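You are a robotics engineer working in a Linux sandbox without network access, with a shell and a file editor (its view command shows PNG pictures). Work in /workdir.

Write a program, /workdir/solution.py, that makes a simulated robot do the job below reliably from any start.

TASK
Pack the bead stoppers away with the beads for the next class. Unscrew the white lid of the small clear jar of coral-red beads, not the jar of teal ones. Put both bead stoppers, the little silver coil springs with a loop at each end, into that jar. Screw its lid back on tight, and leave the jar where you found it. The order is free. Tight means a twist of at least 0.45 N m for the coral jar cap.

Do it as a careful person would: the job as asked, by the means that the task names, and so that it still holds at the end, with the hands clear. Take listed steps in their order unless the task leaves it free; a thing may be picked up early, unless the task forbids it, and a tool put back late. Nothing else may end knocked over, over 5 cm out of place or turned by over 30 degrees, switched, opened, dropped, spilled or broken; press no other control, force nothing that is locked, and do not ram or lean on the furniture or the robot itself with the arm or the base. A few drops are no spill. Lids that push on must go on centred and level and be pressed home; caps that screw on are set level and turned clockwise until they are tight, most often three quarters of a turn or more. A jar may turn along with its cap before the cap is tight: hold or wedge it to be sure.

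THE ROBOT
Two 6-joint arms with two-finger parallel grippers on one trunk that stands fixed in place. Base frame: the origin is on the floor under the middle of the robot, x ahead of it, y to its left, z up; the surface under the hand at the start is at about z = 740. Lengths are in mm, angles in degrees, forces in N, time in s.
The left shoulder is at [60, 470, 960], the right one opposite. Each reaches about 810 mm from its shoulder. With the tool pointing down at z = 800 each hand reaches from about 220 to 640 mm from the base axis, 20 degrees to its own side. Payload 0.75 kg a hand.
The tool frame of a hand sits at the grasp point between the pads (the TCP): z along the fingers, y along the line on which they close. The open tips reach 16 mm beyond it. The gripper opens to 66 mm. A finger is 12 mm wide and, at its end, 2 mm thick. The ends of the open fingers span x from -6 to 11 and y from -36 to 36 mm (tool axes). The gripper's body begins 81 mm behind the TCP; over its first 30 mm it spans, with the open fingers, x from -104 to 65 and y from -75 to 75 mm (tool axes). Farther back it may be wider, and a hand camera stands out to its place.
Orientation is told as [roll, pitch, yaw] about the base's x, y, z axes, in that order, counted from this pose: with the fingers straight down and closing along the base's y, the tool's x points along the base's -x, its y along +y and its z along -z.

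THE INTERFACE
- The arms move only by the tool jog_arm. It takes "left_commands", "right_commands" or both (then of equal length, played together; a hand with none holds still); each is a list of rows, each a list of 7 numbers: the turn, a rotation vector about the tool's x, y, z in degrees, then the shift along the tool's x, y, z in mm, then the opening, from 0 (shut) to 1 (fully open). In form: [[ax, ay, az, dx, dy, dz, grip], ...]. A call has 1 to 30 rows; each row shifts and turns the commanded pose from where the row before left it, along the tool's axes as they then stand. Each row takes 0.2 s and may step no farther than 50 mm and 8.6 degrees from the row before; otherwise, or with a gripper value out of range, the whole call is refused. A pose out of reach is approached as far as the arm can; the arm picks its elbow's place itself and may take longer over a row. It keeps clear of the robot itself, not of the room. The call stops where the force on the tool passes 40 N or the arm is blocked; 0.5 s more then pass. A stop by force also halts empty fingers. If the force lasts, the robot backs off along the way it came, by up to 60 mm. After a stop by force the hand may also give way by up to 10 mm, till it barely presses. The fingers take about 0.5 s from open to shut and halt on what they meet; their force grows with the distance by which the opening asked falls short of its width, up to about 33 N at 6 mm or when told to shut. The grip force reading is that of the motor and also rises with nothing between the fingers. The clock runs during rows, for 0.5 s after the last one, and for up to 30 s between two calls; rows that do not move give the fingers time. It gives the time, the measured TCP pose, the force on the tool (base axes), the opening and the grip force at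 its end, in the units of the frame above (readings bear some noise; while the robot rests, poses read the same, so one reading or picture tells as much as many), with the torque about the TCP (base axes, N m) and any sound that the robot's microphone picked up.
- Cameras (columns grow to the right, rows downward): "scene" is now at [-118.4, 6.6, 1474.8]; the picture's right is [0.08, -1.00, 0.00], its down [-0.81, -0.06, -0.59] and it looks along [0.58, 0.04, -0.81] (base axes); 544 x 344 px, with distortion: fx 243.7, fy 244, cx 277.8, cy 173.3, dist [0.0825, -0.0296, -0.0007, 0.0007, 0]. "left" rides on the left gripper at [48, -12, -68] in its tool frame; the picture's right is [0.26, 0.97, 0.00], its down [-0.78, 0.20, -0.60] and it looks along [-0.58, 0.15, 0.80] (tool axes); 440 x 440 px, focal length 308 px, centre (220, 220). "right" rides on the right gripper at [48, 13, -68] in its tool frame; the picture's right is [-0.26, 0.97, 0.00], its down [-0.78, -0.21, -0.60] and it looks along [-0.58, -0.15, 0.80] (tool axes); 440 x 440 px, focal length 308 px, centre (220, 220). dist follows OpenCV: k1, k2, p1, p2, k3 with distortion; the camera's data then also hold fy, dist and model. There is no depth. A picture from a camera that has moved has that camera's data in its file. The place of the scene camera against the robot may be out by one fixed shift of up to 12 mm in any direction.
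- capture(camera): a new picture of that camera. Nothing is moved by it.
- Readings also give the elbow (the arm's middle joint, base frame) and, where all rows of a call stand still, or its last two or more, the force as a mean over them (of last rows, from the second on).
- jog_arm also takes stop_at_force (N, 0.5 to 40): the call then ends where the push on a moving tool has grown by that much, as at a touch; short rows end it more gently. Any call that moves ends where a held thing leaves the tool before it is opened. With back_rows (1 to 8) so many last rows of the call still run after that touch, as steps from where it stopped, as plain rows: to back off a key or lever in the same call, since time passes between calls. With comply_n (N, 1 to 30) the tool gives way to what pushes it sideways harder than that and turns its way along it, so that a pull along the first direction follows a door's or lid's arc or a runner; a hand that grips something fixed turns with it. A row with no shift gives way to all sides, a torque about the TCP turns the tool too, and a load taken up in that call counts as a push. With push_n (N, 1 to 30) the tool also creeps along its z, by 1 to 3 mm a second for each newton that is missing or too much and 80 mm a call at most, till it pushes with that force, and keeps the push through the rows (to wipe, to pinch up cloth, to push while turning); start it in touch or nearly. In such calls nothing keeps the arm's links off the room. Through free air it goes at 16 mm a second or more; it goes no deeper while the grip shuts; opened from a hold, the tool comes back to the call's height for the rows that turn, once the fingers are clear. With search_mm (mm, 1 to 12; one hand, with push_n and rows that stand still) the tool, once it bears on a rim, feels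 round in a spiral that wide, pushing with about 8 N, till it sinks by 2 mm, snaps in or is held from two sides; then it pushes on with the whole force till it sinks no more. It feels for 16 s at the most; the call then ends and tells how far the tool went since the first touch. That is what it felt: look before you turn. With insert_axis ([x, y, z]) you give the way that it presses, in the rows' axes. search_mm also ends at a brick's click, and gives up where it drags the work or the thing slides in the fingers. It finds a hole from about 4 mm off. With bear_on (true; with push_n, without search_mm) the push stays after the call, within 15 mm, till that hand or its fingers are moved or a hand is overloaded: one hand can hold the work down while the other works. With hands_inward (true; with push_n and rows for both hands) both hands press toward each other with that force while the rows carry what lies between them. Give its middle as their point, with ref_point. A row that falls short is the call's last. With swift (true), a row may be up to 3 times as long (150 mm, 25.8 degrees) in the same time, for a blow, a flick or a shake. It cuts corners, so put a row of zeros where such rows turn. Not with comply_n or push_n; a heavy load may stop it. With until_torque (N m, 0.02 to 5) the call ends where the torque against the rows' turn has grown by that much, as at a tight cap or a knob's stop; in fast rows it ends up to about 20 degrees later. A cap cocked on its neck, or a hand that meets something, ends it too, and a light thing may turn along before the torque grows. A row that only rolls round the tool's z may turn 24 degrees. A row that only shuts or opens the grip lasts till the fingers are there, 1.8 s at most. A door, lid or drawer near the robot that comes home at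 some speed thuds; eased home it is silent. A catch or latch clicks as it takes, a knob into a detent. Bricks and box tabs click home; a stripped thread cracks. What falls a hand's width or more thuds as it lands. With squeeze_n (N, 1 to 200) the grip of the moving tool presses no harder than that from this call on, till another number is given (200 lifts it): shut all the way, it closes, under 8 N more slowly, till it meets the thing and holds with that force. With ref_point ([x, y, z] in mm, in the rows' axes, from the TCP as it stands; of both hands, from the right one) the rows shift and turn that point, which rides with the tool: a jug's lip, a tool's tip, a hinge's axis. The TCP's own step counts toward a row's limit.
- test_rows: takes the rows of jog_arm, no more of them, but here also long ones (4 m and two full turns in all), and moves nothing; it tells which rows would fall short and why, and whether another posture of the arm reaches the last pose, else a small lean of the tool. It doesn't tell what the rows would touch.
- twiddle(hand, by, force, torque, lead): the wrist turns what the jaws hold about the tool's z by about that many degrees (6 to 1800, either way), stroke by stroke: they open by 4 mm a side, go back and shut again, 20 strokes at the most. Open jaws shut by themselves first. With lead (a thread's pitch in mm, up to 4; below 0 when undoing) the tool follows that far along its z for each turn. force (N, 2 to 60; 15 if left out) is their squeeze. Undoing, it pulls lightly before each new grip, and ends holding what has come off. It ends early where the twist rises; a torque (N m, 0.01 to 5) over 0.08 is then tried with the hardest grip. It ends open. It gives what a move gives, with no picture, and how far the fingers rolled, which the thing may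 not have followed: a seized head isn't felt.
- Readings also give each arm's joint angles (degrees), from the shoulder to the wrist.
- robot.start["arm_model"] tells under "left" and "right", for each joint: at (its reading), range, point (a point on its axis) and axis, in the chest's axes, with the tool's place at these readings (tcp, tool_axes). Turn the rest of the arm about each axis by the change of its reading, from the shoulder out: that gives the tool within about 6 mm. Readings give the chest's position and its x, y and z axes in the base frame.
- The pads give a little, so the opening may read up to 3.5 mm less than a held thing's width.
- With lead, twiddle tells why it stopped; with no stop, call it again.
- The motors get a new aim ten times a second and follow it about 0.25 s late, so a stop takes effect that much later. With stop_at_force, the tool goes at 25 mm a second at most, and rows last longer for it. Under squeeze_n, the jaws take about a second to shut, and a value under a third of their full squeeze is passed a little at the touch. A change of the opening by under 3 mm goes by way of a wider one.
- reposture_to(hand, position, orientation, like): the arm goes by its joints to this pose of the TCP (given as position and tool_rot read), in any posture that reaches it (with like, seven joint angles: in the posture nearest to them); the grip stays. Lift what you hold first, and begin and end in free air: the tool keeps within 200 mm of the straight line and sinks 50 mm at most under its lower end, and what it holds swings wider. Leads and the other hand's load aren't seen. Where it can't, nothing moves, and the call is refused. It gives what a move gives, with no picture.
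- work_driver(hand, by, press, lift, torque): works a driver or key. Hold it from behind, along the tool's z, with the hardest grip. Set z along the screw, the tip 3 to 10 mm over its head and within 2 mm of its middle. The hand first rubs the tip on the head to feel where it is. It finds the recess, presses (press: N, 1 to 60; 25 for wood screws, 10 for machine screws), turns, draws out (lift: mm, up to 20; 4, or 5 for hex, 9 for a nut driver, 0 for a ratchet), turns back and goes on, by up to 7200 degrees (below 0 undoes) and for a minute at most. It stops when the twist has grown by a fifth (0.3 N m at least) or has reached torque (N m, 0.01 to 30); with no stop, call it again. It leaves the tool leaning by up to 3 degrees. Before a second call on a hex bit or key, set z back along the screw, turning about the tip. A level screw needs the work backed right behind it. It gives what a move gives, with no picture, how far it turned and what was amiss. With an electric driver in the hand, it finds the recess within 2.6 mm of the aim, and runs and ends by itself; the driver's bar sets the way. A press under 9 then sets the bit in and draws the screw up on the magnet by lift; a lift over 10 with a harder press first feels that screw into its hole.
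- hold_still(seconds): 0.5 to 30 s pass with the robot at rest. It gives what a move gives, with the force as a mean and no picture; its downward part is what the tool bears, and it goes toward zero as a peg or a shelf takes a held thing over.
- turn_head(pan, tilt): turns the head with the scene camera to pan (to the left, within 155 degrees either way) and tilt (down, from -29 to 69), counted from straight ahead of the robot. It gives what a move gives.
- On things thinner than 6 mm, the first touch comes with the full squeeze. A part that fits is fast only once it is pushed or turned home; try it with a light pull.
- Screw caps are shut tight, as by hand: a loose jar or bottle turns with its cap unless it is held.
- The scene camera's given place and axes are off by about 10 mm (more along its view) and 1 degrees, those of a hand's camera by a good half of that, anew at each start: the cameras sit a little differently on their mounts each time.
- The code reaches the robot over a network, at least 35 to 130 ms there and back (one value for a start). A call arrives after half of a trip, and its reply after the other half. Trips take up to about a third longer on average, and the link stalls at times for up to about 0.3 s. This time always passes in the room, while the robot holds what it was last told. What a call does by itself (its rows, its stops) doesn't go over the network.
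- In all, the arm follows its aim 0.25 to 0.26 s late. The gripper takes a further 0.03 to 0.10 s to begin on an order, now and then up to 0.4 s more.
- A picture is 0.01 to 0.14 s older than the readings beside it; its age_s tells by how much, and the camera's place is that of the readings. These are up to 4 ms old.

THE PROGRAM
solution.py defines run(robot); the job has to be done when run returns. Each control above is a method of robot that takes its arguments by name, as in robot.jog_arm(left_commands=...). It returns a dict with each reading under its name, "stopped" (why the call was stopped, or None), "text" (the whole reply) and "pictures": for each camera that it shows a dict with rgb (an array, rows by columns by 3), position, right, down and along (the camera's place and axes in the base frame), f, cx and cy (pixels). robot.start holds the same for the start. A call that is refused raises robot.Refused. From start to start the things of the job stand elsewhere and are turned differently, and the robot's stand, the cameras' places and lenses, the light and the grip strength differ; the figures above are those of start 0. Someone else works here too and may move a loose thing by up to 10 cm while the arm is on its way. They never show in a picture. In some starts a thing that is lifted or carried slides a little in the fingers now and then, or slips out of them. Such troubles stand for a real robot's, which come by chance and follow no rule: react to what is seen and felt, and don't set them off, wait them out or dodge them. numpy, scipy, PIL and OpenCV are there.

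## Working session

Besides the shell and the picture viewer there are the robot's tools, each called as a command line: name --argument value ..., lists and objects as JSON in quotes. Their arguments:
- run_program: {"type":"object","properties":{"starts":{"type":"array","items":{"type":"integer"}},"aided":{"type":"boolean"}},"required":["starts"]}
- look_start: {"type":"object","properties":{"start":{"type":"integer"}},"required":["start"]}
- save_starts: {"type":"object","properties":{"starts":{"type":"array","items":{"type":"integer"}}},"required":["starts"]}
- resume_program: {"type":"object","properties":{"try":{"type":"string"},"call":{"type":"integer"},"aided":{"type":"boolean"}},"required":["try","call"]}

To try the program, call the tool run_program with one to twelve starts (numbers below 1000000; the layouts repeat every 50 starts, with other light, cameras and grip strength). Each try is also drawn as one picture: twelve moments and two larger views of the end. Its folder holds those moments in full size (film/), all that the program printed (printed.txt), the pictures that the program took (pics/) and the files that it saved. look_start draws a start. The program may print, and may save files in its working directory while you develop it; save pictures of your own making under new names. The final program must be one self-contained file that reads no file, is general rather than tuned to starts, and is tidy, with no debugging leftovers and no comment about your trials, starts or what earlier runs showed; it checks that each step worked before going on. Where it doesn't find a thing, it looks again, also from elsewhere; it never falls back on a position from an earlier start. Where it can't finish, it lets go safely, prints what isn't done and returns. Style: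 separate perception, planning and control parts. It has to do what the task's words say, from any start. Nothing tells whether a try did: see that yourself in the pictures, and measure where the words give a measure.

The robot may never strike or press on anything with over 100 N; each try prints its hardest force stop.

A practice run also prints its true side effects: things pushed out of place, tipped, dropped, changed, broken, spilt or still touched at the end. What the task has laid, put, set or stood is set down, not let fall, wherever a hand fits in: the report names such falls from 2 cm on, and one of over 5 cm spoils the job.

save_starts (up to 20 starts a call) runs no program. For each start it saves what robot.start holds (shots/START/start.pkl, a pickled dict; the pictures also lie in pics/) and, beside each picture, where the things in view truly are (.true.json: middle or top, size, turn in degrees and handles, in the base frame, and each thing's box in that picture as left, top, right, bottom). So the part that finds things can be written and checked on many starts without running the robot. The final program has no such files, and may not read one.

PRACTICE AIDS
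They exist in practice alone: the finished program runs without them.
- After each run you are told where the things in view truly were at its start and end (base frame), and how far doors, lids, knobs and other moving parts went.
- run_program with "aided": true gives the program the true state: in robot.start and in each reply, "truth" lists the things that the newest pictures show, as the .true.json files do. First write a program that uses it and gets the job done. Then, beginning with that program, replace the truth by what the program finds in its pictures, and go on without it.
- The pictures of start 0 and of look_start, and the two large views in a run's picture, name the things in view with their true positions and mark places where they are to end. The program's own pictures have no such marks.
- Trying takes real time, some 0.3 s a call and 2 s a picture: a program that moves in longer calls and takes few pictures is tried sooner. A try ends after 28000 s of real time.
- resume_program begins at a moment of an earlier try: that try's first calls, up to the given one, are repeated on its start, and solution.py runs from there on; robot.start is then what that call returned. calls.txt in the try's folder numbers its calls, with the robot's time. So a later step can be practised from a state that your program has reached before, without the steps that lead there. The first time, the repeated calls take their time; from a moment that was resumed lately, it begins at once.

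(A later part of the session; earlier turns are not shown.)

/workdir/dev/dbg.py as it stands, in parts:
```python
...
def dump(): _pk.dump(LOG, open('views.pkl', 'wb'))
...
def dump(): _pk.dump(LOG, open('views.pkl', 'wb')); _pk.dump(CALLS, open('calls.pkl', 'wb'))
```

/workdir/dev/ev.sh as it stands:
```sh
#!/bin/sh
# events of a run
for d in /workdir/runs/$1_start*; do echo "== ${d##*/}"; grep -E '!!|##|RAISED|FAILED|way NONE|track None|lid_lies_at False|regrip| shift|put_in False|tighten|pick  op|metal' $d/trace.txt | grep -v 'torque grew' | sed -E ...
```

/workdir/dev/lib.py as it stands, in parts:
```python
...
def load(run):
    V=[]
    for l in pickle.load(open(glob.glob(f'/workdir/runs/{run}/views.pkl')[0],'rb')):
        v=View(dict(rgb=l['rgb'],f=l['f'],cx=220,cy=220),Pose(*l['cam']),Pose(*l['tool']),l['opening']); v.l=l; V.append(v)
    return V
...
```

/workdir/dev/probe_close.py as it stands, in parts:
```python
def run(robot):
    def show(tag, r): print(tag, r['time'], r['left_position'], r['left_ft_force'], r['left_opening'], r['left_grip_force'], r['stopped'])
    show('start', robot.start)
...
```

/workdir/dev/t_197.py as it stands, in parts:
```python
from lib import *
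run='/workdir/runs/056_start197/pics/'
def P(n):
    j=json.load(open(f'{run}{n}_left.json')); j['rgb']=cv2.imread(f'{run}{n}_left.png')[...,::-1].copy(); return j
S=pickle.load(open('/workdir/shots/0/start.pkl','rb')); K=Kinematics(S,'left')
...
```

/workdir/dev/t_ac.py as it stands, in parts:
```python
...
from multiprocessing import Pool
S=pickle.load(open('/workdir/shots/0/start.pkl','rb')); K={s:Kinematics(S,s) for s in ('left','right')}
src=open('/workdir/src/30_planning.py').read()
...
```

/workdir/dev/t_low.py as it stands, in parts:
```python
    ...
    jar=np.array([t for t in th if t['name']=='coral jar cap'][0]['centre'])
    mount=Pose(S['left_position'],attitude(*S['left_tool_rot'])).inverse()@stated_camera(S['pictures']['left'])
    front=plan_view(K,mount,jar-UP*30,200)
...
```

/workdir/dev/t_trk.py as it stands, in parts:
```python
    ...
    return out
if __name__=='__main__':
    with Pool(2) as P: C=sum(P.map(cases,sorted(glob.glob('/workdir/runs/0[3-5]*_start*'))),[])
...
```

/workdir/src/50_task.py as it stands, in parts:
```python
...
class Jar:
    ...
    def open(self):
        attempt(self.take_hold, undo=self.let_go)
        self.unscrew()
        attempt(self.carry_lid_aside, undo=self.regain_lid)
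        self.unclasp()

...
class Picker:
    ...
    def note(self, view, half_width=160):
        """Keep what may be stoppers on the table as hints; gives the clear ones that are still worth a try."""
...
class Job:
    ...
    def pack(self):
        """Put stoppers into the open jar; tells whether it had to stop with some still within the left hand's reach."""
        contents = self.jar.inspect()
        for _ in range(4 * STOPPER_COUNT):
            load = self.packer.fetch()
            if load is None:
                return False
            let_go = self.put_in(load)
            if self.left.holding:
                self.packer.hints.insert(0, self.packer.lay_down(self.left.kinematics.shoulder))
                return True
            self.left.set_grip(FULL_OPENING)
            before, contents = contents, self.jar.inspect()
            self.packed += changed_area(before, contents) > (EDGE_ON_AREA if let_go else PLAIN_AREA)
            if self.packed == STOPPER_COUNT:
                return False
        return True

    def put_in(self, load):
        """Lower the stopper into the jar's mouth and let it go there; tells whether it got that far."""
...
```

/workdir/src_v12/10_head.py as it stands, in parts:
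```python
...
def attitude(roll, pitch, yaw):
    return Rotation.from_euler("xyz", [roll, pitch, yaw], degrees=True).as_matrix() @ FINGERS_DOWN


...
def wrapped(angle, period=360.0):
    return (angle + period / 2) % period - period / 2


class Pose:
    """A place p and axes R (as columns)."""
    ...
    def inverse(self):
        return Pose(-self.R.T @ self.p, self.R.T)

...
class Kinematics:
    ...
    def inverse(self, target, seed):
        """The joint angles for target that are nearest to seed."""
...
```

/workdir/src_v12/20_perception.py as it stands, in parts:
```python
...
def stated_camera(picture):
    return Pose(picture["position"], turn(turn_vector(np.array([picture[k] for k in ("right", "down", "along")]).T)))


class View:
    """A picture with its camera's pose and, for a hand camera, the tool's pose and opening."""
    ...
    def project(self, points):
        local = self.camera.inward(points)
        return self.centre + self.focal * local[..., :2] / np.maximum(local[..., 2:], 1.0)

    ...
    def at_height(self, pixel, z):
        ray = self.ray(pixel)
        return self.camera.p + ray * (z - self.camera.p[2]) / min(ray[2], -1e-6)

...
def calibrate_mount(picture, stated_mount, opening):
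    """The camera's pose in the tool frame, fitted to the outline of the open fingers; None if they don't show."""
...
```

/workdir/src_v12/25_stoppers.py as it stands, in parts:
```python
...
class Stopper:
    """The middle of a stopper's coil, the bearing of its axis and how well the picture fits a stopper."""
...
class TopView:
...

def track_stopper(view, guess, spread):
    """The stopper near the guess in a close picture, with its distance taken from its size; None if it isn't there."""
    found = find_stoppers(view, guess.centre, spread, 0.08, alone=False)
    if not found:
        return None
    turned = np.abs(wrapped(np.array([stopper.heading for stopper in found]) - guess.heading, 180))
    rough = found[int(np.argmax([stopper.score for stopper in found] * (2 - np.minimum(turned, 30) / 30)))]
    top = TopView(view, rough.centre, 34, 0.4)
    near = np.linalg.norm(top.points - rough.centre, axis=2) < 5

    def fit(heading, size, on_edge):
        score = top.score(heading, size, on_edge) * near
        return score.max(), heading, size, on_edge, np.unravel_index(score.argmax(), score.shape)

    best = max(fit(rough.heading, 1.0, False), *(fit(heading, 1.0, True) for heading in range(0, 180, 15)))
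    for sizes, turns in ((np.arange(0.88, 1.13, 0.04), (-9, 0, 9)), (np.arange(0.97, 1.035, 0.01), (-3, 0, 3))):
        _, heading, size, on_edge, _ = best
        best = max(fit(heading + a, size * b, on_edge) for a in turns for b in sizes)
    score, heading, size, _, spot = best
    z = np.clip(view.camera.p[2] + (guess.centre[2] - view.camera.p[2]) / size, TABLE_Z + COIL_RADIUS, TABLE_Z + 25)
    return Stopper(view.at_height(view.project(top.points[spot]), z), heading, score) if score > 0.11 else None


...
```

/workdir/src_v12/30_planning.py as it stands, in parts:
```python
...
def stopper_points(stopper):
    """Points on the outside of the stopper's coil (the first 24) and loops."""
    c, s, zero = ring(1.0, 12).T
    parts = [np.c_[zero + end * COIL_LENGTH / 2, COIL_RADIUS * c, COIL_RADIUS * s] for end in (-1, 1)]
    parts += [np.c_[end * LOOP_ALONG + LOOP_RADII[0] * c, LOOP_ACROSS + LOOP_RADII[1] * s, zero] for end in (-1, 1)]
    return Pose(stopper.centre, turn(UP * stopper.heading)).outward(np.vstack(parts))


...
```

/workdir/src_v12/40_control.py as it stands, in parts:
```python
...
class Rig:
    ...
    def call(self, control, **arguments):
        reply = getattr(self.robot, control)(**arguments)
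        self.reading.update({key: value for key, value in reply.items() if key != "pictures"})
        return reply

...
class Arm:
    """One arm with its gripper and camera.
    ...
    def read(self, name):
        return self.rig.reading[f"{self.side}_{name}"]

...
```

```bash
cd /workdir/dev && cat > t_trk2.py <<'E'
from lib import *
from multiprocessing import Pool
cv2.setNumThreads(1)
src=open('/workdir/src/25_stoppers.py').read()
old="best = max(fit(rough.heading, 1.0, False), *(fit(heading, 1.0, True) for heading in range(0, 180, 15)))"
assert old in src
new="""best = max(fit(rough.heading, 1.0, False), *(fit(heading, 1.1, False) for heading in range(0, 360, 15)),
               *(fit(heading, 1.0, True) for heading in range(0, 180, 15)))"""
ns=dict(globals()); exec(src.replace(old,new),ns)
C=pickle.load(open('trk.pkl','rb'))
def mk(l): return View(dict(rgb=l['rgb'],f=l['f'],cx=220,cy=220),Pose(*l['cam']),Pose(*l['tool']),l['opening'])
def one(i):
    c=C[i]; g=Stopper(*c['g'],1); t=time.process_time(); r=ns['track_stopper'](mk(c['l']),g,c['spread']); t=time.process_time()-t
    return (i,t,None) if r is None else (i,t,wrapped(r.heading-c['yaw'],180),r.score,r.centre)
if __name__=='__main__':
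    run='/workdir/runs/056_start197/pics/'
    def P(n):
        j=json.load(open(f'{run}{n}_left.json')); j['rgb']=cv2.imread(f'{run}{n}_left.png')[...,::-1].copy(); return j
    S=pickle.load(open('/workdir/shots/0/start.pkl','rb'))
    stated=Pose(S['left_position'],attitude(*S['left_tool_rot'])).inverse()@stated_camera(S['pictures']['left'])
    mount=calibrate_mount(P('000'),stated,66.0)
    for n in '090 093 099 110 117 130 134 140'.split():
        j=P(n); tool=stated_camera(j)@stated.inverse(); v=View(j,tool@mount,tool,66.0)
        for z in (744.7,752):
            g=Stopper(v.at_height(v.project(np.array([465,-73,744.7])),z),210,1)
            print(n,z,[r and (r.centre,int(r.heading),round(float(r.score),2)) for r in (f(v,g,12) for f in (track_stopper,ns['track_stopper']))])
    bad=[i for i,c in enumerate(C) if abs(wrapped(c['h']-c['yaw'],180))>12 or c['s']<0.19]
    with Pool(2) as Pl: R=Pl.map(one,bad)
    for r in R:
        c=C[r[0]]; print(c['name'],c['v'],c['k'],'old',round(wrapped(c['h']-c['yaw'],180)),c['s'],c['c'],'new',r[2:] and r[2] is not None and (round(r[2]),round(float(r[3]),2),r[4]),round(r[1],1))
E
time python3 t_trk2.py
```

```text
090 744.7 [(array([461.7, -70. , 751.6]), 66, 0.14), (array([457.9, -63.4, 760.1]), 213, 0.21)]
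090 752 [(array([458. , -63.9, 759.9]), 33, 0.21), (array([458. , -63.7, 760.5]), 213, 0.21)]
093 744.7 [(array([460.1, -71.6, 746.8]), 30, 0.15), (array([452.9, -70. , 757.7]), 207, 0.16)]
093 752 [(array([453.1, -70.1, 757.6]), 207, 0.17), (array([453.2, -70.1, 757.5]), 207, 0.17)]
099 744.7 [None, (array([457.7, -65.9, 753.2]), 210, 0.13)]
099 752 [(array([458.1, -66. , 753. ]), 210, 0.13), (array([458.1, -66. , 753. ]), 210, 0.13)]
110 744.7 [(array([460.8, -69.5, 752.3]), 66, 0.14), (array([457.7, -64.7, 759.9]), 213, 0.22)]
110 752 [(array([458.5, -65.6, 758.6]), 33, 0.21), (array([458.1, -65.5, 759.3]), 213, 0.22)]
117 744.7 [(array([461.3, -72. , 746.2]), 30, 0.16), (array([453.5, -70.6, 757.8]), 207, 0.18)]
117 752 [(array([454.5, -70.7, 756.7]), 207, 0.18), (array([453.6, -70.5, 757.7]), 207, 0.18)]
130 744.7 [(array([459.8, -68.1, 755.1]), 72, 0.15), (array([457. , -65.8, 758.9]), 213, 0.2)]
130 752 [(array([459.2, -66.6, 755.8]), 30, 0.19), (array([456.9, -65.5, 759. ]), 213, 0.2)]
134 744.7 [(array([458.4, -66.3, 755.7]), 90, 0.13), (array([457.8, -66.7, 756.6]), 216, 0.18)]
134 752 [(array([457.2, -66.2, 757. ]), 33, 0.17), (array([457.2, -66.2, 757. ]), 33, 0.17)]
140 744.7 [(array([459.3, -68.1, 753.2]), 72, 0.13), (array([458.9, -68.1, 754.5]), 219, 0.16)]
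140 752 [(array([460.3, -68.5, 751.3]), 30, 0.17), (array([460.3, -68.5, 751.3]), 30, 0.17)]
030_start70 27 1 old 1 0.17 [275.2  24.1 746.6] new (1, 0.17, array([275.2,  24.1, 746.6])) 1.9
030_start70 28 2 old 1 0.15 [275.   24.7 746.6] new (1, 0.15, array([275. ,  24.7, 746.6])) 2.0
030_start70 81 2 old 0 0.16 [301.8 -88.2 741.9] new (-3, 0.16, array([302.5, -85.6, 744.7])) 1.9
030_start82 5 2 old -36 0.16 [318.5 165.6 752.3] new (-36, 0.16, array([318.5, 165.6, 752.3])) 1.9
030_start82 9 2 old -38 0.17 [313.8 172.2 753. ] new (-38, 0.17, array([313.4, 172.2, 753. ])) 2.1
030_start82 12 1 old -5 0.18 [319.5 177.1 749.9] new (-5, 0.18, array([318.7, 175.6, 751.1])) 2.0
030_start82 13 2 old -38 0.15 [312.5 171.1 754.3] new (-38, 0.15, array([312.3, 170.9, 754.4])) 2.1
031_start85 27 1 old 1 0.18 [462.8 -16.3 751.7] new (1, 0.18, array([463.2, -15.8, 752.5])) 2.4
031_start85 28 2 old 4 0.17 [462.8 -17.9 749.3] new (4, 0.17, array([462.8, -17.9, 749.3])) 1.9
031_start86 30 2 old 4 0.18 [524.5  51.9 746.6] new (4, 0.18, array([524.5,  51.9, 746.6])) 1.9
031_start89 30 2 old -1 0.18 [414.3  49.8 746.1] new (-1, 0.18, array([414.3,  49.8, 746. ])) 2.0
033_start119 32 0 old 6 0.18 [261.5  53.8 755.5] new (6, 0.24, array([261.5,  56.8, 757. ])) 2.2
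045_start136 23 2 old 4 0.18 [526.   52.8 741.7] new (4, 0.18, array([523.1,  53.1, 744.7])) 1.5
045_start138 29 0 old -8 0.16 [401.9  15.2 751.6] new (-8, 0.16, array([401.8,  15.2, 751.6])) 2.2
045_start139 27 2 old -1 0.17 [413.7  48.4 745.6] new (-1, 0.17, array([413.7,  48.4, 745.6])) 2.0
048_start93 24 0 old 1 0.18 [242.3  13.3 744.7] new (1, 0.18, array([242.3,  13.3, 744.7])) 2.1
048_start93 25 1 old 4 0.18 [241.5  13.3 744.7] new (4, 0.18, array([241.5,  13.3, 744.7])) 1.7
048_start93 26 2 old 4 0.15 [241.1  13.7 744.7] new (4, 0.15, array([241.1,  13.7, 744.7])) 1.8
048_start93 57 2 old -1 0.17 [ 364.1 -142.9  751.2] new (-1, 0.17, array([ 364.1, -143. ,  751.1])) 1.6
048_start93 59 0 old -1 0.16 [ 286.4 -129.4  744.7] new (-1, 0.16, array([ 285.1, -129. ,  747.4])) 1.9
048_start93 60 1 old 2 0.16 [ 285.6 -129.8  744.7] new (2, 0.16, array([ 285.6, -129.8,  744.7])) 1.8
048_start93 61 2 old 2 0.14 [ 285.4 -132.4  744.7] new (2, 0.14, array([ 285.4, -132.4,  744.7])) 2.0
048_start93 138 2 old 4 0.17 [238.5 -53.  744.7] new (4, 0.17, array([238.9, -52.6, 744.7])) 1.9
050_start153 25 0 old -2 0.16 [387.2 187.6 744.7] new (-2, 0.16, array([387.2, 187.6, 744.7])) 2.0
050_start153 27 2 old 1 0.18 [381.  177.4 749.5] new (1, 0.18, array([381. , 177.4, 749.6])) 1.9
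050_start157 24 2 old 4 0.18 [325.9 265.4 747.8] new (4, 0.18, array([325.9, 265.4, 747.9])) 2.0
050_start159 33 0 old 6 0.15 [407.5  -3.6 757.6] new (6, 0.27, array([408.4,  -1.2, 755.6])) 2.2
051_start166 24 0 old 15 0.22 [449.   11.  744.7] new (3, 0.26, array([447.7,  14.6, 756.7])) 2.2
051_start166 25 1 old 18 0.17 [449.4  13.  744.7] new (18, 0.16, array([449.6,  12.6, 744.7])) 1.9
051_start166 26 2 old 3 0.16 [444.3  14.9 754.1] new (3, 0.19, array([445.6,  15.6, 754.2])) 2.1
054_start214 23 1 old -1 0.15 [522.5  46.7 753.4] new (-4, 0.16, array([522.9,  46.2, 753.3])) 2.1
054_start214 24 2 old -7 0.16 [525.1  43.6 748.6] new (-7, 0.16, array([525.2,  43.6, 748.6])) 1.8
054_start264 29 1 old -1 0.14 [521.5  46.4 753.9] new (-1, 0.14, array([522.4,  46.2, 752.9])) 1.8
054_start264 30 2 old -1 0.14 [522.7  45.7 752.3] new (-1, 0.14, array([522. ,  45.6, 753.1])) 2.0
057_start197 26 0 old -22 0.14 [416.4 -20.2 747.2] new (2, 0.28, array([414.7, -16.2, 753.7])) 2.2
real	1m38.730s
user	2m3.716s
sys	0m0.636s
```

```bash
cd /workdir/dev && cat > t_trk3.py <<'E'
from t_trk2 import *
if __name__=='__main__':
    ims=[]
    for c in C:
        if c['name']=='030_start82' and c['v'] in (4,5,9,13):
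            v=mk(c['l']); ims.append(pic(v,[stopper_points(Stopper(c['c'],c['h'],1))],sc=1))
    show(ims,4)
    with Pool(2) as Pl: R=Pl.map(one,range(len(C)),10)
    pickle.dump(R,open('trk_new.pkl','wb'))
    print('none',[ (C[r[0]]['name'],C[r[0]]['v']) for r in R if r[2] is None])
    R=[r for r in R if r[2] is not None]
    print(np.percentile([abs(r[2]) for r in R],[50,90,95,99,100]), np.percentile([r[3]-C[r[0]]['s'] for r in R],[0,1,50,99,100])*100)
    for r in R:
        c=C[r[0]]
        if abs(r[2])>10 or r[3]<c['s']-0.02: print(c['name'],c['v'],c['k'],'old',round(wrapped(c['h']-c['yaw'],180)),c['s'],c['c'],'new',round(r[2]),round(float(r[3]),2),r[4])
E
timeout 570 python3 - <<'E'
import subprocess
subprocess.Popen('nohup python3 t_trk3.py > trk3.out 2>&1 &',shell=True)
E
sleep 20; cat /workdir/runs/030_start82/printed.txt | head; grep -n "track\|pinch" /workdir/runs/030_start82/trace.txt | head -20 | cut -c1-140
```

```text
Both stoppers are in the jar and its lid is tight.
7:   track st[323.  170.  750.3] h99 s0.23 [14.7 -5.5 61.2] v3
9:   track st[322.5 168.8 750.9] h99 s0.20 [12.2  1.1 32.2] v4
11:   track st[318.5 165.6 752.3] h66 s0.16 [14.8  2.2 17.4] v5
14:47 pinch st[318.5 165.6 752.3] h66 s0.16 op 66.0/0.1 v5  
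20:   track st[319.6 176.6 751. ] h99 s0.22 [12.1 -5.2 58.8] v7
22:   track st[319.7 177.1 749.8] h99 s0.20 [12.3  0.  35.2] v8
24:   track st[313.8 172.2 753. ] h63 s0.17 [15.7  1.9 14.9] v9
25:74 pinch  op 66.0/47.8 v9  
30:   track st[320.6 178.1 749.4] h96 s0.23 [14.4 -6.5 61. ] v11
32:   track st[319.5 177.1 749.9] h96 s0.18 [12.7  0.3 32.9] v12
34:   track st[312.5 171.1 754.3] h63 s0.15 [15.5  2.8 12.4] v13
37:117 pinch st[312.5 171.1 754.3] h63 s0.15 op 66.0/0.1 v13  
43:   track st[322.2 178.4 750.8] h96 s0.23 [ 9.5 -3.6 61.5] v15
45:   track st[323.1 180.  750.3] h96 s0.23 [11.4 -0.1 36.4] v16
47:   track st[323.4 182.9 747.8] h93 s0.23 [ 9.2 -0.3 24.6] v17
49:158 pinch st[323.4 182.9 747.8] h93 s0.23 op 66.0/7.6 v17  
98:   track st[459.8 222.2 748.7] h150 s0.31 [ 2.3  2.3 69.6] v38
100:   track st[461.1 221.2 746.6] h150 s0.29 [ 1.2  0.8 38.8] v39
102:   track st[461.3 221.3 747.5] h150 s0.25 [ 3.8  0.3 24.7] v40
104:300 pinch st[461.3 221.3 747.5] h150 s0.25 op 14.4/59.1 v40  
```

View /workdir/pics/m.png

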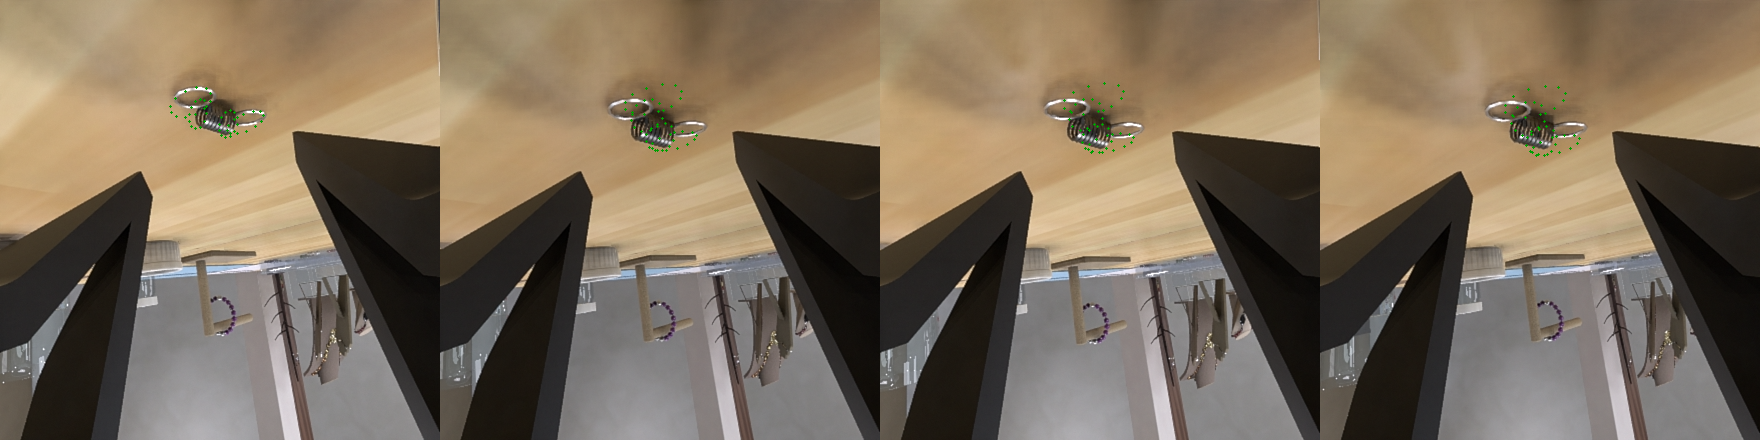

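```bash
cd /workdir && python3 - <<'E'
p='src/25_stoppers.py'; s=open(p).read()
old="    best = max(fit(rough.heading, 1.0, False), *(fit(heading, 1.0, True) for heading in range(0, 180, 15)))\n"
new="""    nearer = [fit(heading, 1.1, False) for heading in range(0, 360, 15)]
    standing = [fit(heading, 1.0, True) for heading in range(0, 180, 15)]
    best = max(fit(rough.heading, 1.0, False), *nearer, *standing)
"""
assert old in s; open(p,'w').write(s.replace(old,new))
p='src/50_task.py'; s=open(p).read()
old="            let_go = self.put_in(load)\n"
new="            let_go = any(self.left.holding and self.put_in(load) for _ in range(3))\n"
assert old in s; open(p,'w').write(s.replace(old,new))
E
cat > dev/t_retry.py <<'E'


_s2 = Arm.settle; _N = [0]
def _s3(self, target, within=1.2, step=25.0, tries=6):
    r = _s2(self, target, within, step, tries)
    if self.side == 'left' and self.holding and (within, step, tries) == (2.0, 8, 4):
        _N[0] += 1
        if _N[0] in (1, 3, 4): note('   ## forced miss'); return False
    return r
Arm.settle = _s3
E
sleep 480; cat dev/trk3.out; pgrep -f t_trk3 | wc -l
```

```text
3
```

```bash
cd /workdir && for i in $(seq 55); do pgrep -f t_trk3.py >/dev/null || break; sleep 10; done; cat dev/trk3.out; ./build.sh src/50_task.py dev/dbg.py dev/trace.py dev/t_retry.py
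```

```text
none []
[ 3.  6.  7.  9. 38.] [-0.8 -0.6  0.   2.6 13.6]
030_start82 5 2 old -36 0.16 [318.5 165.6 752.3] new -36 0.16 [318.5 165.6 752.3]
030_start82 9 2 old -38 0.17 [313.8 172.2 753. ] new -38 0.17 [313.4 172.2 753. ]
030_start82 13 2 old -38 0.15 [312.5 171.1 754.3] new -38 0.15 [312.3 170.9 754.4]
051_start166 25 1 old 18 0.17 [449.4  13.  744.7] new 18 0.16 [449.6  12.6 744.7]
1934 solution.py
```

run_program --starts '[247,212,220]' --aided true

```text
start 247: the program ran to its end; ended at 394 s after 229 calls; force stops 0; side effects: none; picture: runs/058_start247/film.png
truly, at the start (base frame, mm): coral bead jar middle [400.0, -200.0, 836.0], turned -90.0 degrees; spring bead stopper middle [416.0, -16.0, 745.0], turned -143.0 degrees; spring bead stopper middle [483.0, 74.0, 745.0], turned -82.0 degrees; coral jar cap middle [400.0, -200.0, 869.0], turned -90.0 degrees; acrylic block middle [400.0, -200.0, 770.0], turned -90.0 degrees; oval resin pendant middle [580.0, -220.0, 742.0], turned -90.0 degrees; silver band ring middle [550.0, 0.0, 742.0], turned -90.0 degrees; silver signet ring middle [550.0, -40.0, 744.0], turned -90.0 degrees; round resin pendant middle [580.0, -160.0, 742.0], turned -90.0 degrees; repair dish middle [590.0, 110.0, 752.0], turned -90.0 degrees
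truly, at the end (base frame, mm): coral bead jar middle [398.0, -201.0, 836.0], turned -90.0 degrees; spring bead stopper middle [405.0, -196.0, 838.0], turned -66.0 degrees; spring bead stopper middle [395.0, -205.0, 834.0], turned -63.0 degrees; coral jar cap middle [398.0, -201.0, 869.0], turned -27.0 degrees; acrylic block middle [401.0, -199.0, 770.0], turned -90.0 degrees; silver signet ring middle [550.0, -40.0, 744.0], turned -90.0 degrees; silver band ring middle [550.0, 0.0, 742.0], turned -90.0 degrees; oval resin pendant middle [580.0, -220.0, 742.0], turned -90.0 degrees; round resin pendant middle [580.0, -160.0, 742.0], turned -90.0 degrees; tool drawer middle [454.0, 42.0, 637.0], slid to 0.0 (shut 0.0, open 340.0); silver bangle middle [620.0, -20.0, 743.0], turned -90.0 degrees; repair dish middle [590.0, 110.0, 752.0], turned -90.0 degrees; hand mirror middle [635.0, -365.0, 746.0], turned 0.0 degrees; cleaner start key middle [714.0, 44.0, 783.0], slid to -0.0 (shut 0.0, open 2.0); lamp timer key middle [810.0, -210.0, 826.0], slid to -0.0 (shut 0.0, open 2.0); bead dish middle [565.0, 260.0, 757.0], turned -90.0 degrees
truly, parts that move: tool drawer slides from 0 (shut) to 340 (open) mm: 0 at the start, 0 to 0 on the way, 0 at the end; packing drawer slides from 0 (shut) to 340 (open) mm: 0 at the start, 0 to 0 on the way, 0 at the end; lamp timer key slides from 0 (shut) to 2 (open) mm: -0 at the start, -0 to -0 on the way, -0 at the end; lamp tray slides from 0 (shut) to 100 (open) mm: 0 at the start, 0 to 0 on the way, 0 at the end; bead scale tare button slides from 0 (shut) to 2 (open) mm: -0 at the start, -0 to -0 on the way, -0 at the end; cleaner start key slides from 0 (shut) to 2 (open) mm: -0 at the start, -0 to -0 on the way, -0 at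 the end; turntable key slides from 0 (shut) to 2 (open) mm: -0 at the start, -0 to -0 on the way, -0 at the end; reader OK key slides from 0 (shut) to 2 (open) mm: -0 at the start, -0 to -0 on the way, -0 at the end
Both stoppers are in the jar and its lid is tight.

start 212: the program ran to its end; ended at 336 s after 195 calls; force stops 0; side effects: none; picture: runs/058_start212/film.png
truly, at the start (base frame, mm): coral bead jar middle [400.0, -150.0, 836.0], turned -90.0 degrees; spring bead stopper middle [308.0, 176.0, 745.0], turned 69.0 degrees; spring bead stopper middle [414.0, 117.0, 745.0], turned 151.0 degrees; coral jar cap middle [400.0, -150.0, 869.0], turned -90.0 degrees; acrylic block middle [400.0, -150.0, 770.0], turned -90.0 degrees; oval resin pendant middle [580.0, -170.0, 742.0], turned -90.0 degrees; round resin pendant middle [580.0, -110.0, 742.0], turned -90.0 degrees; silver signet ring middle [550.0, 10.0, 744.0], turned -90.0 degrees; silver band ring middle [550.0, 50.0, 742.0], turned -90.0 degrees
truly, at the end (base frame, mm): coral bead jar middle [398.0, -147.0, 836.0], turned -85.0 degrees; spring bead stopper middle [395.0, -143.0, 842.0], turned 137.0 degrees; spring bead stopper middle [401.0, -149.0, 835.0], turned 129.0 degrees; coral jar cap middle [398.0, -147.0, 869.0], turned -27.0 degrees; acrylic block middle [400.0, -150.0, 770.0], turned -90.0 degrees; oval resin pendant middle [580.0, -170.0, 742.0], turned -90.0 degrees; round resin pendant middle [580.0, -110.0, 742.0], turned -90.0 degrees; tool drawer middle [454.0, 92.0, 637.0], slid to 0.0 (shut 0.0, open 340.0); silver bangle middle [620.0, 30.0, 743.0], turned -90.0 degrees; repair dish middle [590.0, 160.0, 752.0], turned -90.0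 degrees; hand mirror middle [635.0, -315.0, 746.0], turned 0.0 degrees; bead dish middle [565.0, 310.0, 757.0], turned -90.0 degrees; packing drawer middle [454.0, -437.0, 637.0], slid to 0.0 (shut 0.0, open 340.0)
truly, parts that move: packing drawer slides from 0 (shut) to 340 (open) mm: 0 at the start, 0 to 0 on the way, 0 at the end; tool drawer slides from 0 (shut) to 340 (open) mm: 0 at the start, 0 to 0 on the way, 0 at the end; cleaner start key slides from 0 (shut) to 2 (open) mm: -0 at the start, -0 to -0 on the way, -0 at the end; bead scale tare button slides from 0 (shut) to 2 (open) mm: -0 at the start, -0 to -0 on the way, -0 at the end; lamp timer key slides from 0 (shut) to 2 (open) mm: -0 at the start, -0 to -0 on the way, -0 at the end; lamp tray slides from 0 (shut) to 100 (open) mm: 0 at the start, 0 to 0 on the way, 0 at the end; turntable key slides from 0 (shut) to 2 (open) mm: -0 at the start, -0 to -0 on the way, -0 at the end
Both stoppers are in the jar and its lid is tight.

start 220: the program ran to its end; ended at 360 s after 213 calls; force stops 0; side effects: none; picture: runs/058_start220/film.png
truly, at the start (base frame, mm): coral bead jar middle [400.0, -200.0, 836.0], turned -90.0 degrees; spring bead stopper middle [272.0, 18.0, 745.0], turned 107.0 degrees; spring bead stopper middle [430.0, -4.0, 745.0], turned -28.0 degrees; coral jar cap middle [400.0, -200.0, 869.0], turned -90.0 degrees; acrylic block middle [400.0, -200.0, 770.0], turned -90.0 degrees; silver band ring middle [550.0, 0.0, 742.0], turned -90.0 degrees; silver signet ring middle [550.0, -40.0, 744.0], turned -90.0 degrees; oval resin pendant middle [580.0, -220.0, 742.0], turned -90.0 degrees; repair dish middle [590.0, 110.0, 752.0], turned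 -90.0 degrees; round resin pendant middle [580.0, -160.0, 742.0], turned -90.0 degrees
truly, at the end (base frame, mm): coral bead jar middle [400.0, -200.0, 836.0], turned -90.0 degrees; spring bead stopper middle [405.0, -203.0, 839.0], turned 137.0 degrees; spring bead stopper middle [394.0, -215.0, 837.0], turned -42.0 degrees; coral jar cap middle [400.0, -200.0, 869.0], turned -26.0 degrees; acrylic block middle [400.0, -200.0, 770.0], turned -90.0 degrees; oval resin pendant middle [580.0, -220.0, 742.0], turned -90.0 degrees; round resin pendant middle [580.0, -160.0, 742.0], turned -90.0 degrees; tool drawer middle [454.0, 42.0, 637.0], slid to 0.0 (shut 0.0, open 340.0); silver bangle middle [620.0, -20.0, 743.0], turned -90.0 degrees; repair dish middle [590.0, 110.0, 752.0], turned -90.0 degrees; hand mirror middle [635.0, -365.0, 746.0], turned 0.0 degrees; packing drawer middle [454.0, -487.0, 637.0], slid to 0.0 (shut 0.0, open 340.0); bead dish middle [565.0, 260.0, 757.0], turned -90.0 degrees
truly, parts that move: tool drawer slides from 0 (shut) to 340 (open) mm: 0 at the start, 0 to 0 on the way, 0 at the end; cleaner start key slides from 0 (shut) to 2 (open) mm: -0 at the start, -0 to -0 on the way, -0 at the end; packing drawer slides from 0 (shut) to 340 (open) mm: 0 at the start, 0 to 0 on the way, 0 at the end; lamp timer key slides from 0 (shut) to 2 (open) mm: -0 at the start, -0 to -0 on the way, -0 at the end; lamp tray slides from 0 (shut) to 100 (open) mm: 0 at the start, 0 to 0 on the way, 0 at the end; bead scale tare button slides from 0 (shut) to 2 (open) mm: -0 at the start, -0 to -0 on the way, -0 at the end; turntable key slides from 0 (shut) to 2 (open) mm: -0 at the start, -0 to -0 on the way, -0 at the end; 10 dollar key slides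 from 0 (shut) to 2 (open) mm: -0 at the start, -0 to -0 on the way, -0 at the end
Both stoppers are in the jar and its lid is tight.
```

```bash
cd /workdir && grep -h "forced\|put_in\|low way\|lay_down\|!!\|inspect" runs/058_start247/trace.txt | cut -c1-140; dev/ev.sh 058 150; ./build.sh src/50_task.py && cp solution.py final_v13.py && cp -r src src_v13 && diff final_v12.py solution.py; md5sum solution.py; awk 'length>120' solution.py | wc -l
```

```text
97 inspect  [ 403.2 -207.   816.5] op 65.6/57.4 v16 drift[-0.3 -0.4  0. ] ead jar[400, -200, 836]y-90t0 jar cap[491, -430, 902]y-157t1
   low way 15 rows clearance 40 [486.   69.  803.3]
146 inspect  [ 403.3 -207.   816.5] op 14.1/57.4 v21 drift[-0.2 -0.5  0. ] ead jar[400, -200, 836]y-90t0 jar cap[491, -430, 905]y-157t1 stop
   ## forced miss
154 put_in False op 14.1/57.4 v21  
   low way NONE [ 391.1 -197.1  932.6]
156 inspect  [ 403.1 -207.1  816.5] op 14.1/57.1 v22 drift[-0.4 -0.5  0. ] ead jar[400, -200, 836]y-90t0 jar cap[491, -431, 905]y-157t1 stop
170 put_in True op 21.5/57.1 v22  
175 inspect  [ 403.2 -206.6  816.5] op 66.0/57.1 v23 drift[-0.2 -0.   0. ] ead jar[400, -200, 836]y-90t0 jar cap[491, -430, 906]y-157t1 stop
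   low way 15 rows clearance 40 [413.7 -16.6 805.7]
239 inspect  [ 403.1 -206.6  816.5] op 8.0/57.3 v30 drift[-0.4 -0.   0. ] ead jar[400, -200, 836]y-90t0 jar cap[492, -430, 906]y-156t1 stopp
   ## forced miss
250 put_in False op 8.0/57.3 v30  
   low way NONE [ 390.  -197.6  922.3]
252 inspect  [ 402.8 -206.3  816.5] op 8.0/57.3 v31 drift[-0.7  0.3  0. ] ead jar[400, -200, 836]y-90t0 jar cap[492, -430, 906]y-156t1 stopp
   ## forced miss
261 put_in False op 8.0/57.3 v31  
   low way NONE [ 391.  -195.3  931.8]
266 inspect  [ 402.8 -206.7  816.5] op 8.0/57.3 v32 drift[-0.7 -0.1  0. ] ead jar[400, -200, 836]y-90t0 jar cap[492, -430, 906]y-156t1 stopp
281 put_in True op 19.6/57.3 v32  
287 inspect  [ 403.  -206.9  816.5] op 65.6/57.3 v33 drift[-0.5 -0.3  0. ] ead jar[400, -200, 836]y-90t0 jar cap[492, -430, 906]y-156t1 stop
289 inspect  [ 402.8 -206.8  816.5] op 65.6/57.3 v34 drift[-0.7 -0.2  0. ] ead jar[400, -200, 836]y-90t0 jar cap[492, -430, 906]y-156t1 stop
   !! right 343.9 stopped in row 18 (right hand): the torque grew by the amount asked; the commanded pose is F[-1.5, -1.4, 0.4] T[0.08, -0.2
== 058_start212
   ## left opening 52.7 -> 52.0 at 87.3 pos [376.9, -151.9, 835.6]
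   ## forced miss
159 put_in False v22  
   low way NONE [ 390.2 -149.1  920.7]
   ## left opening 15.1 -> 14.2 at 208.5 pos [305.2, 171.2, 755.3]
   ## forced miss
226 put_in False v29  
   low way NONE [ 390.2 -147.8  917.4]
   ## forced miss
240 put_in False v30  
   low way NONE [ 389.9 -148.1  917.9]
312 tighten 0.32 v40  
323 tighten 0.79 v41  
metal 177 175
== 058_start220
   track None None v18
122 pick  v18  ead jar[400, -200, 836]y-90t0 jar cap[492, -433, 907]y-158t1 stopper[383, -70, 745]y-48t0
   ## left opening 15.2 -> 14.3 at 151.6 pos [280.7, 23.9, 754.5]
   ## forced miss
170 put_in False v24  
   low way NONE [ 400.7 -189.8  911.7]
   ## forced miss
244 put_in False v31  
   low way NONE [ 396.6 -195.1  910.6]
   ## forced miss
262 put_in False v32  
   low way NONE [ 394.6 -196.2  912.2]
335 tighten 0.38 v42  
346 tighten 0.78 v43  
metal 248 247
== 058_start247
   ## left opening 14.8 -> 14.1 at 135.7 pos [483.0, 68.8, 759.6]
   ## forced miss
154 put_in False v21  
   low way NONE [ 391.1 -197.1  932.6]
190 pick  v25  ead jar[400, -200, 836]y-90t0 jar cap[492, -430, 906]y-157t1 stopper[416, -16, 745]y-143t0 stopper[396, -205, 835]y-68t39
   ## left opening 9.2 -> 8.4 at 227.0 pos [411.3, -16.9, 762.3]
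   ## left opening 8.4 -> 7.8 at 229.0 pos [412.0, -16.3, 778.2]
   ## forced miss
250 put_in False v30  
   low way NONE [ 390.  -197.6  922.3]
   ## forced miss
261 put_in False v31  
   low way NONE [ 391.  -195.3  931.8]
312 lid_lies_at False v39  
347 tighten 0.38 v41  
358 tighten 0.79 v42  
386 shift  v45  
metal 282 357
1834 solution.py
645c645,647
<     best = max(fit(rough.heading, 1.0, False), *(fit(heading, 1.0, True) for heading in range(0, 180, 15)))
---
>     nearer = [fit(heading, 1.1, False) for heading in range(0, 360, 15)]
>     standing = [fit(heading, 1.0, True) for heading in range(0, 180, 15)]
>     best = max(fit(rough.heading, 1.0, False), *nearer, *standing)
1760c1762
<             let_go = self.put_in(load)
---
>             let_go = any(self.left.holding and self.put_in(load) for _ in range(3))
fa735b6a2fe4ce9a253b95bb42809b3c  solution.py
0
```

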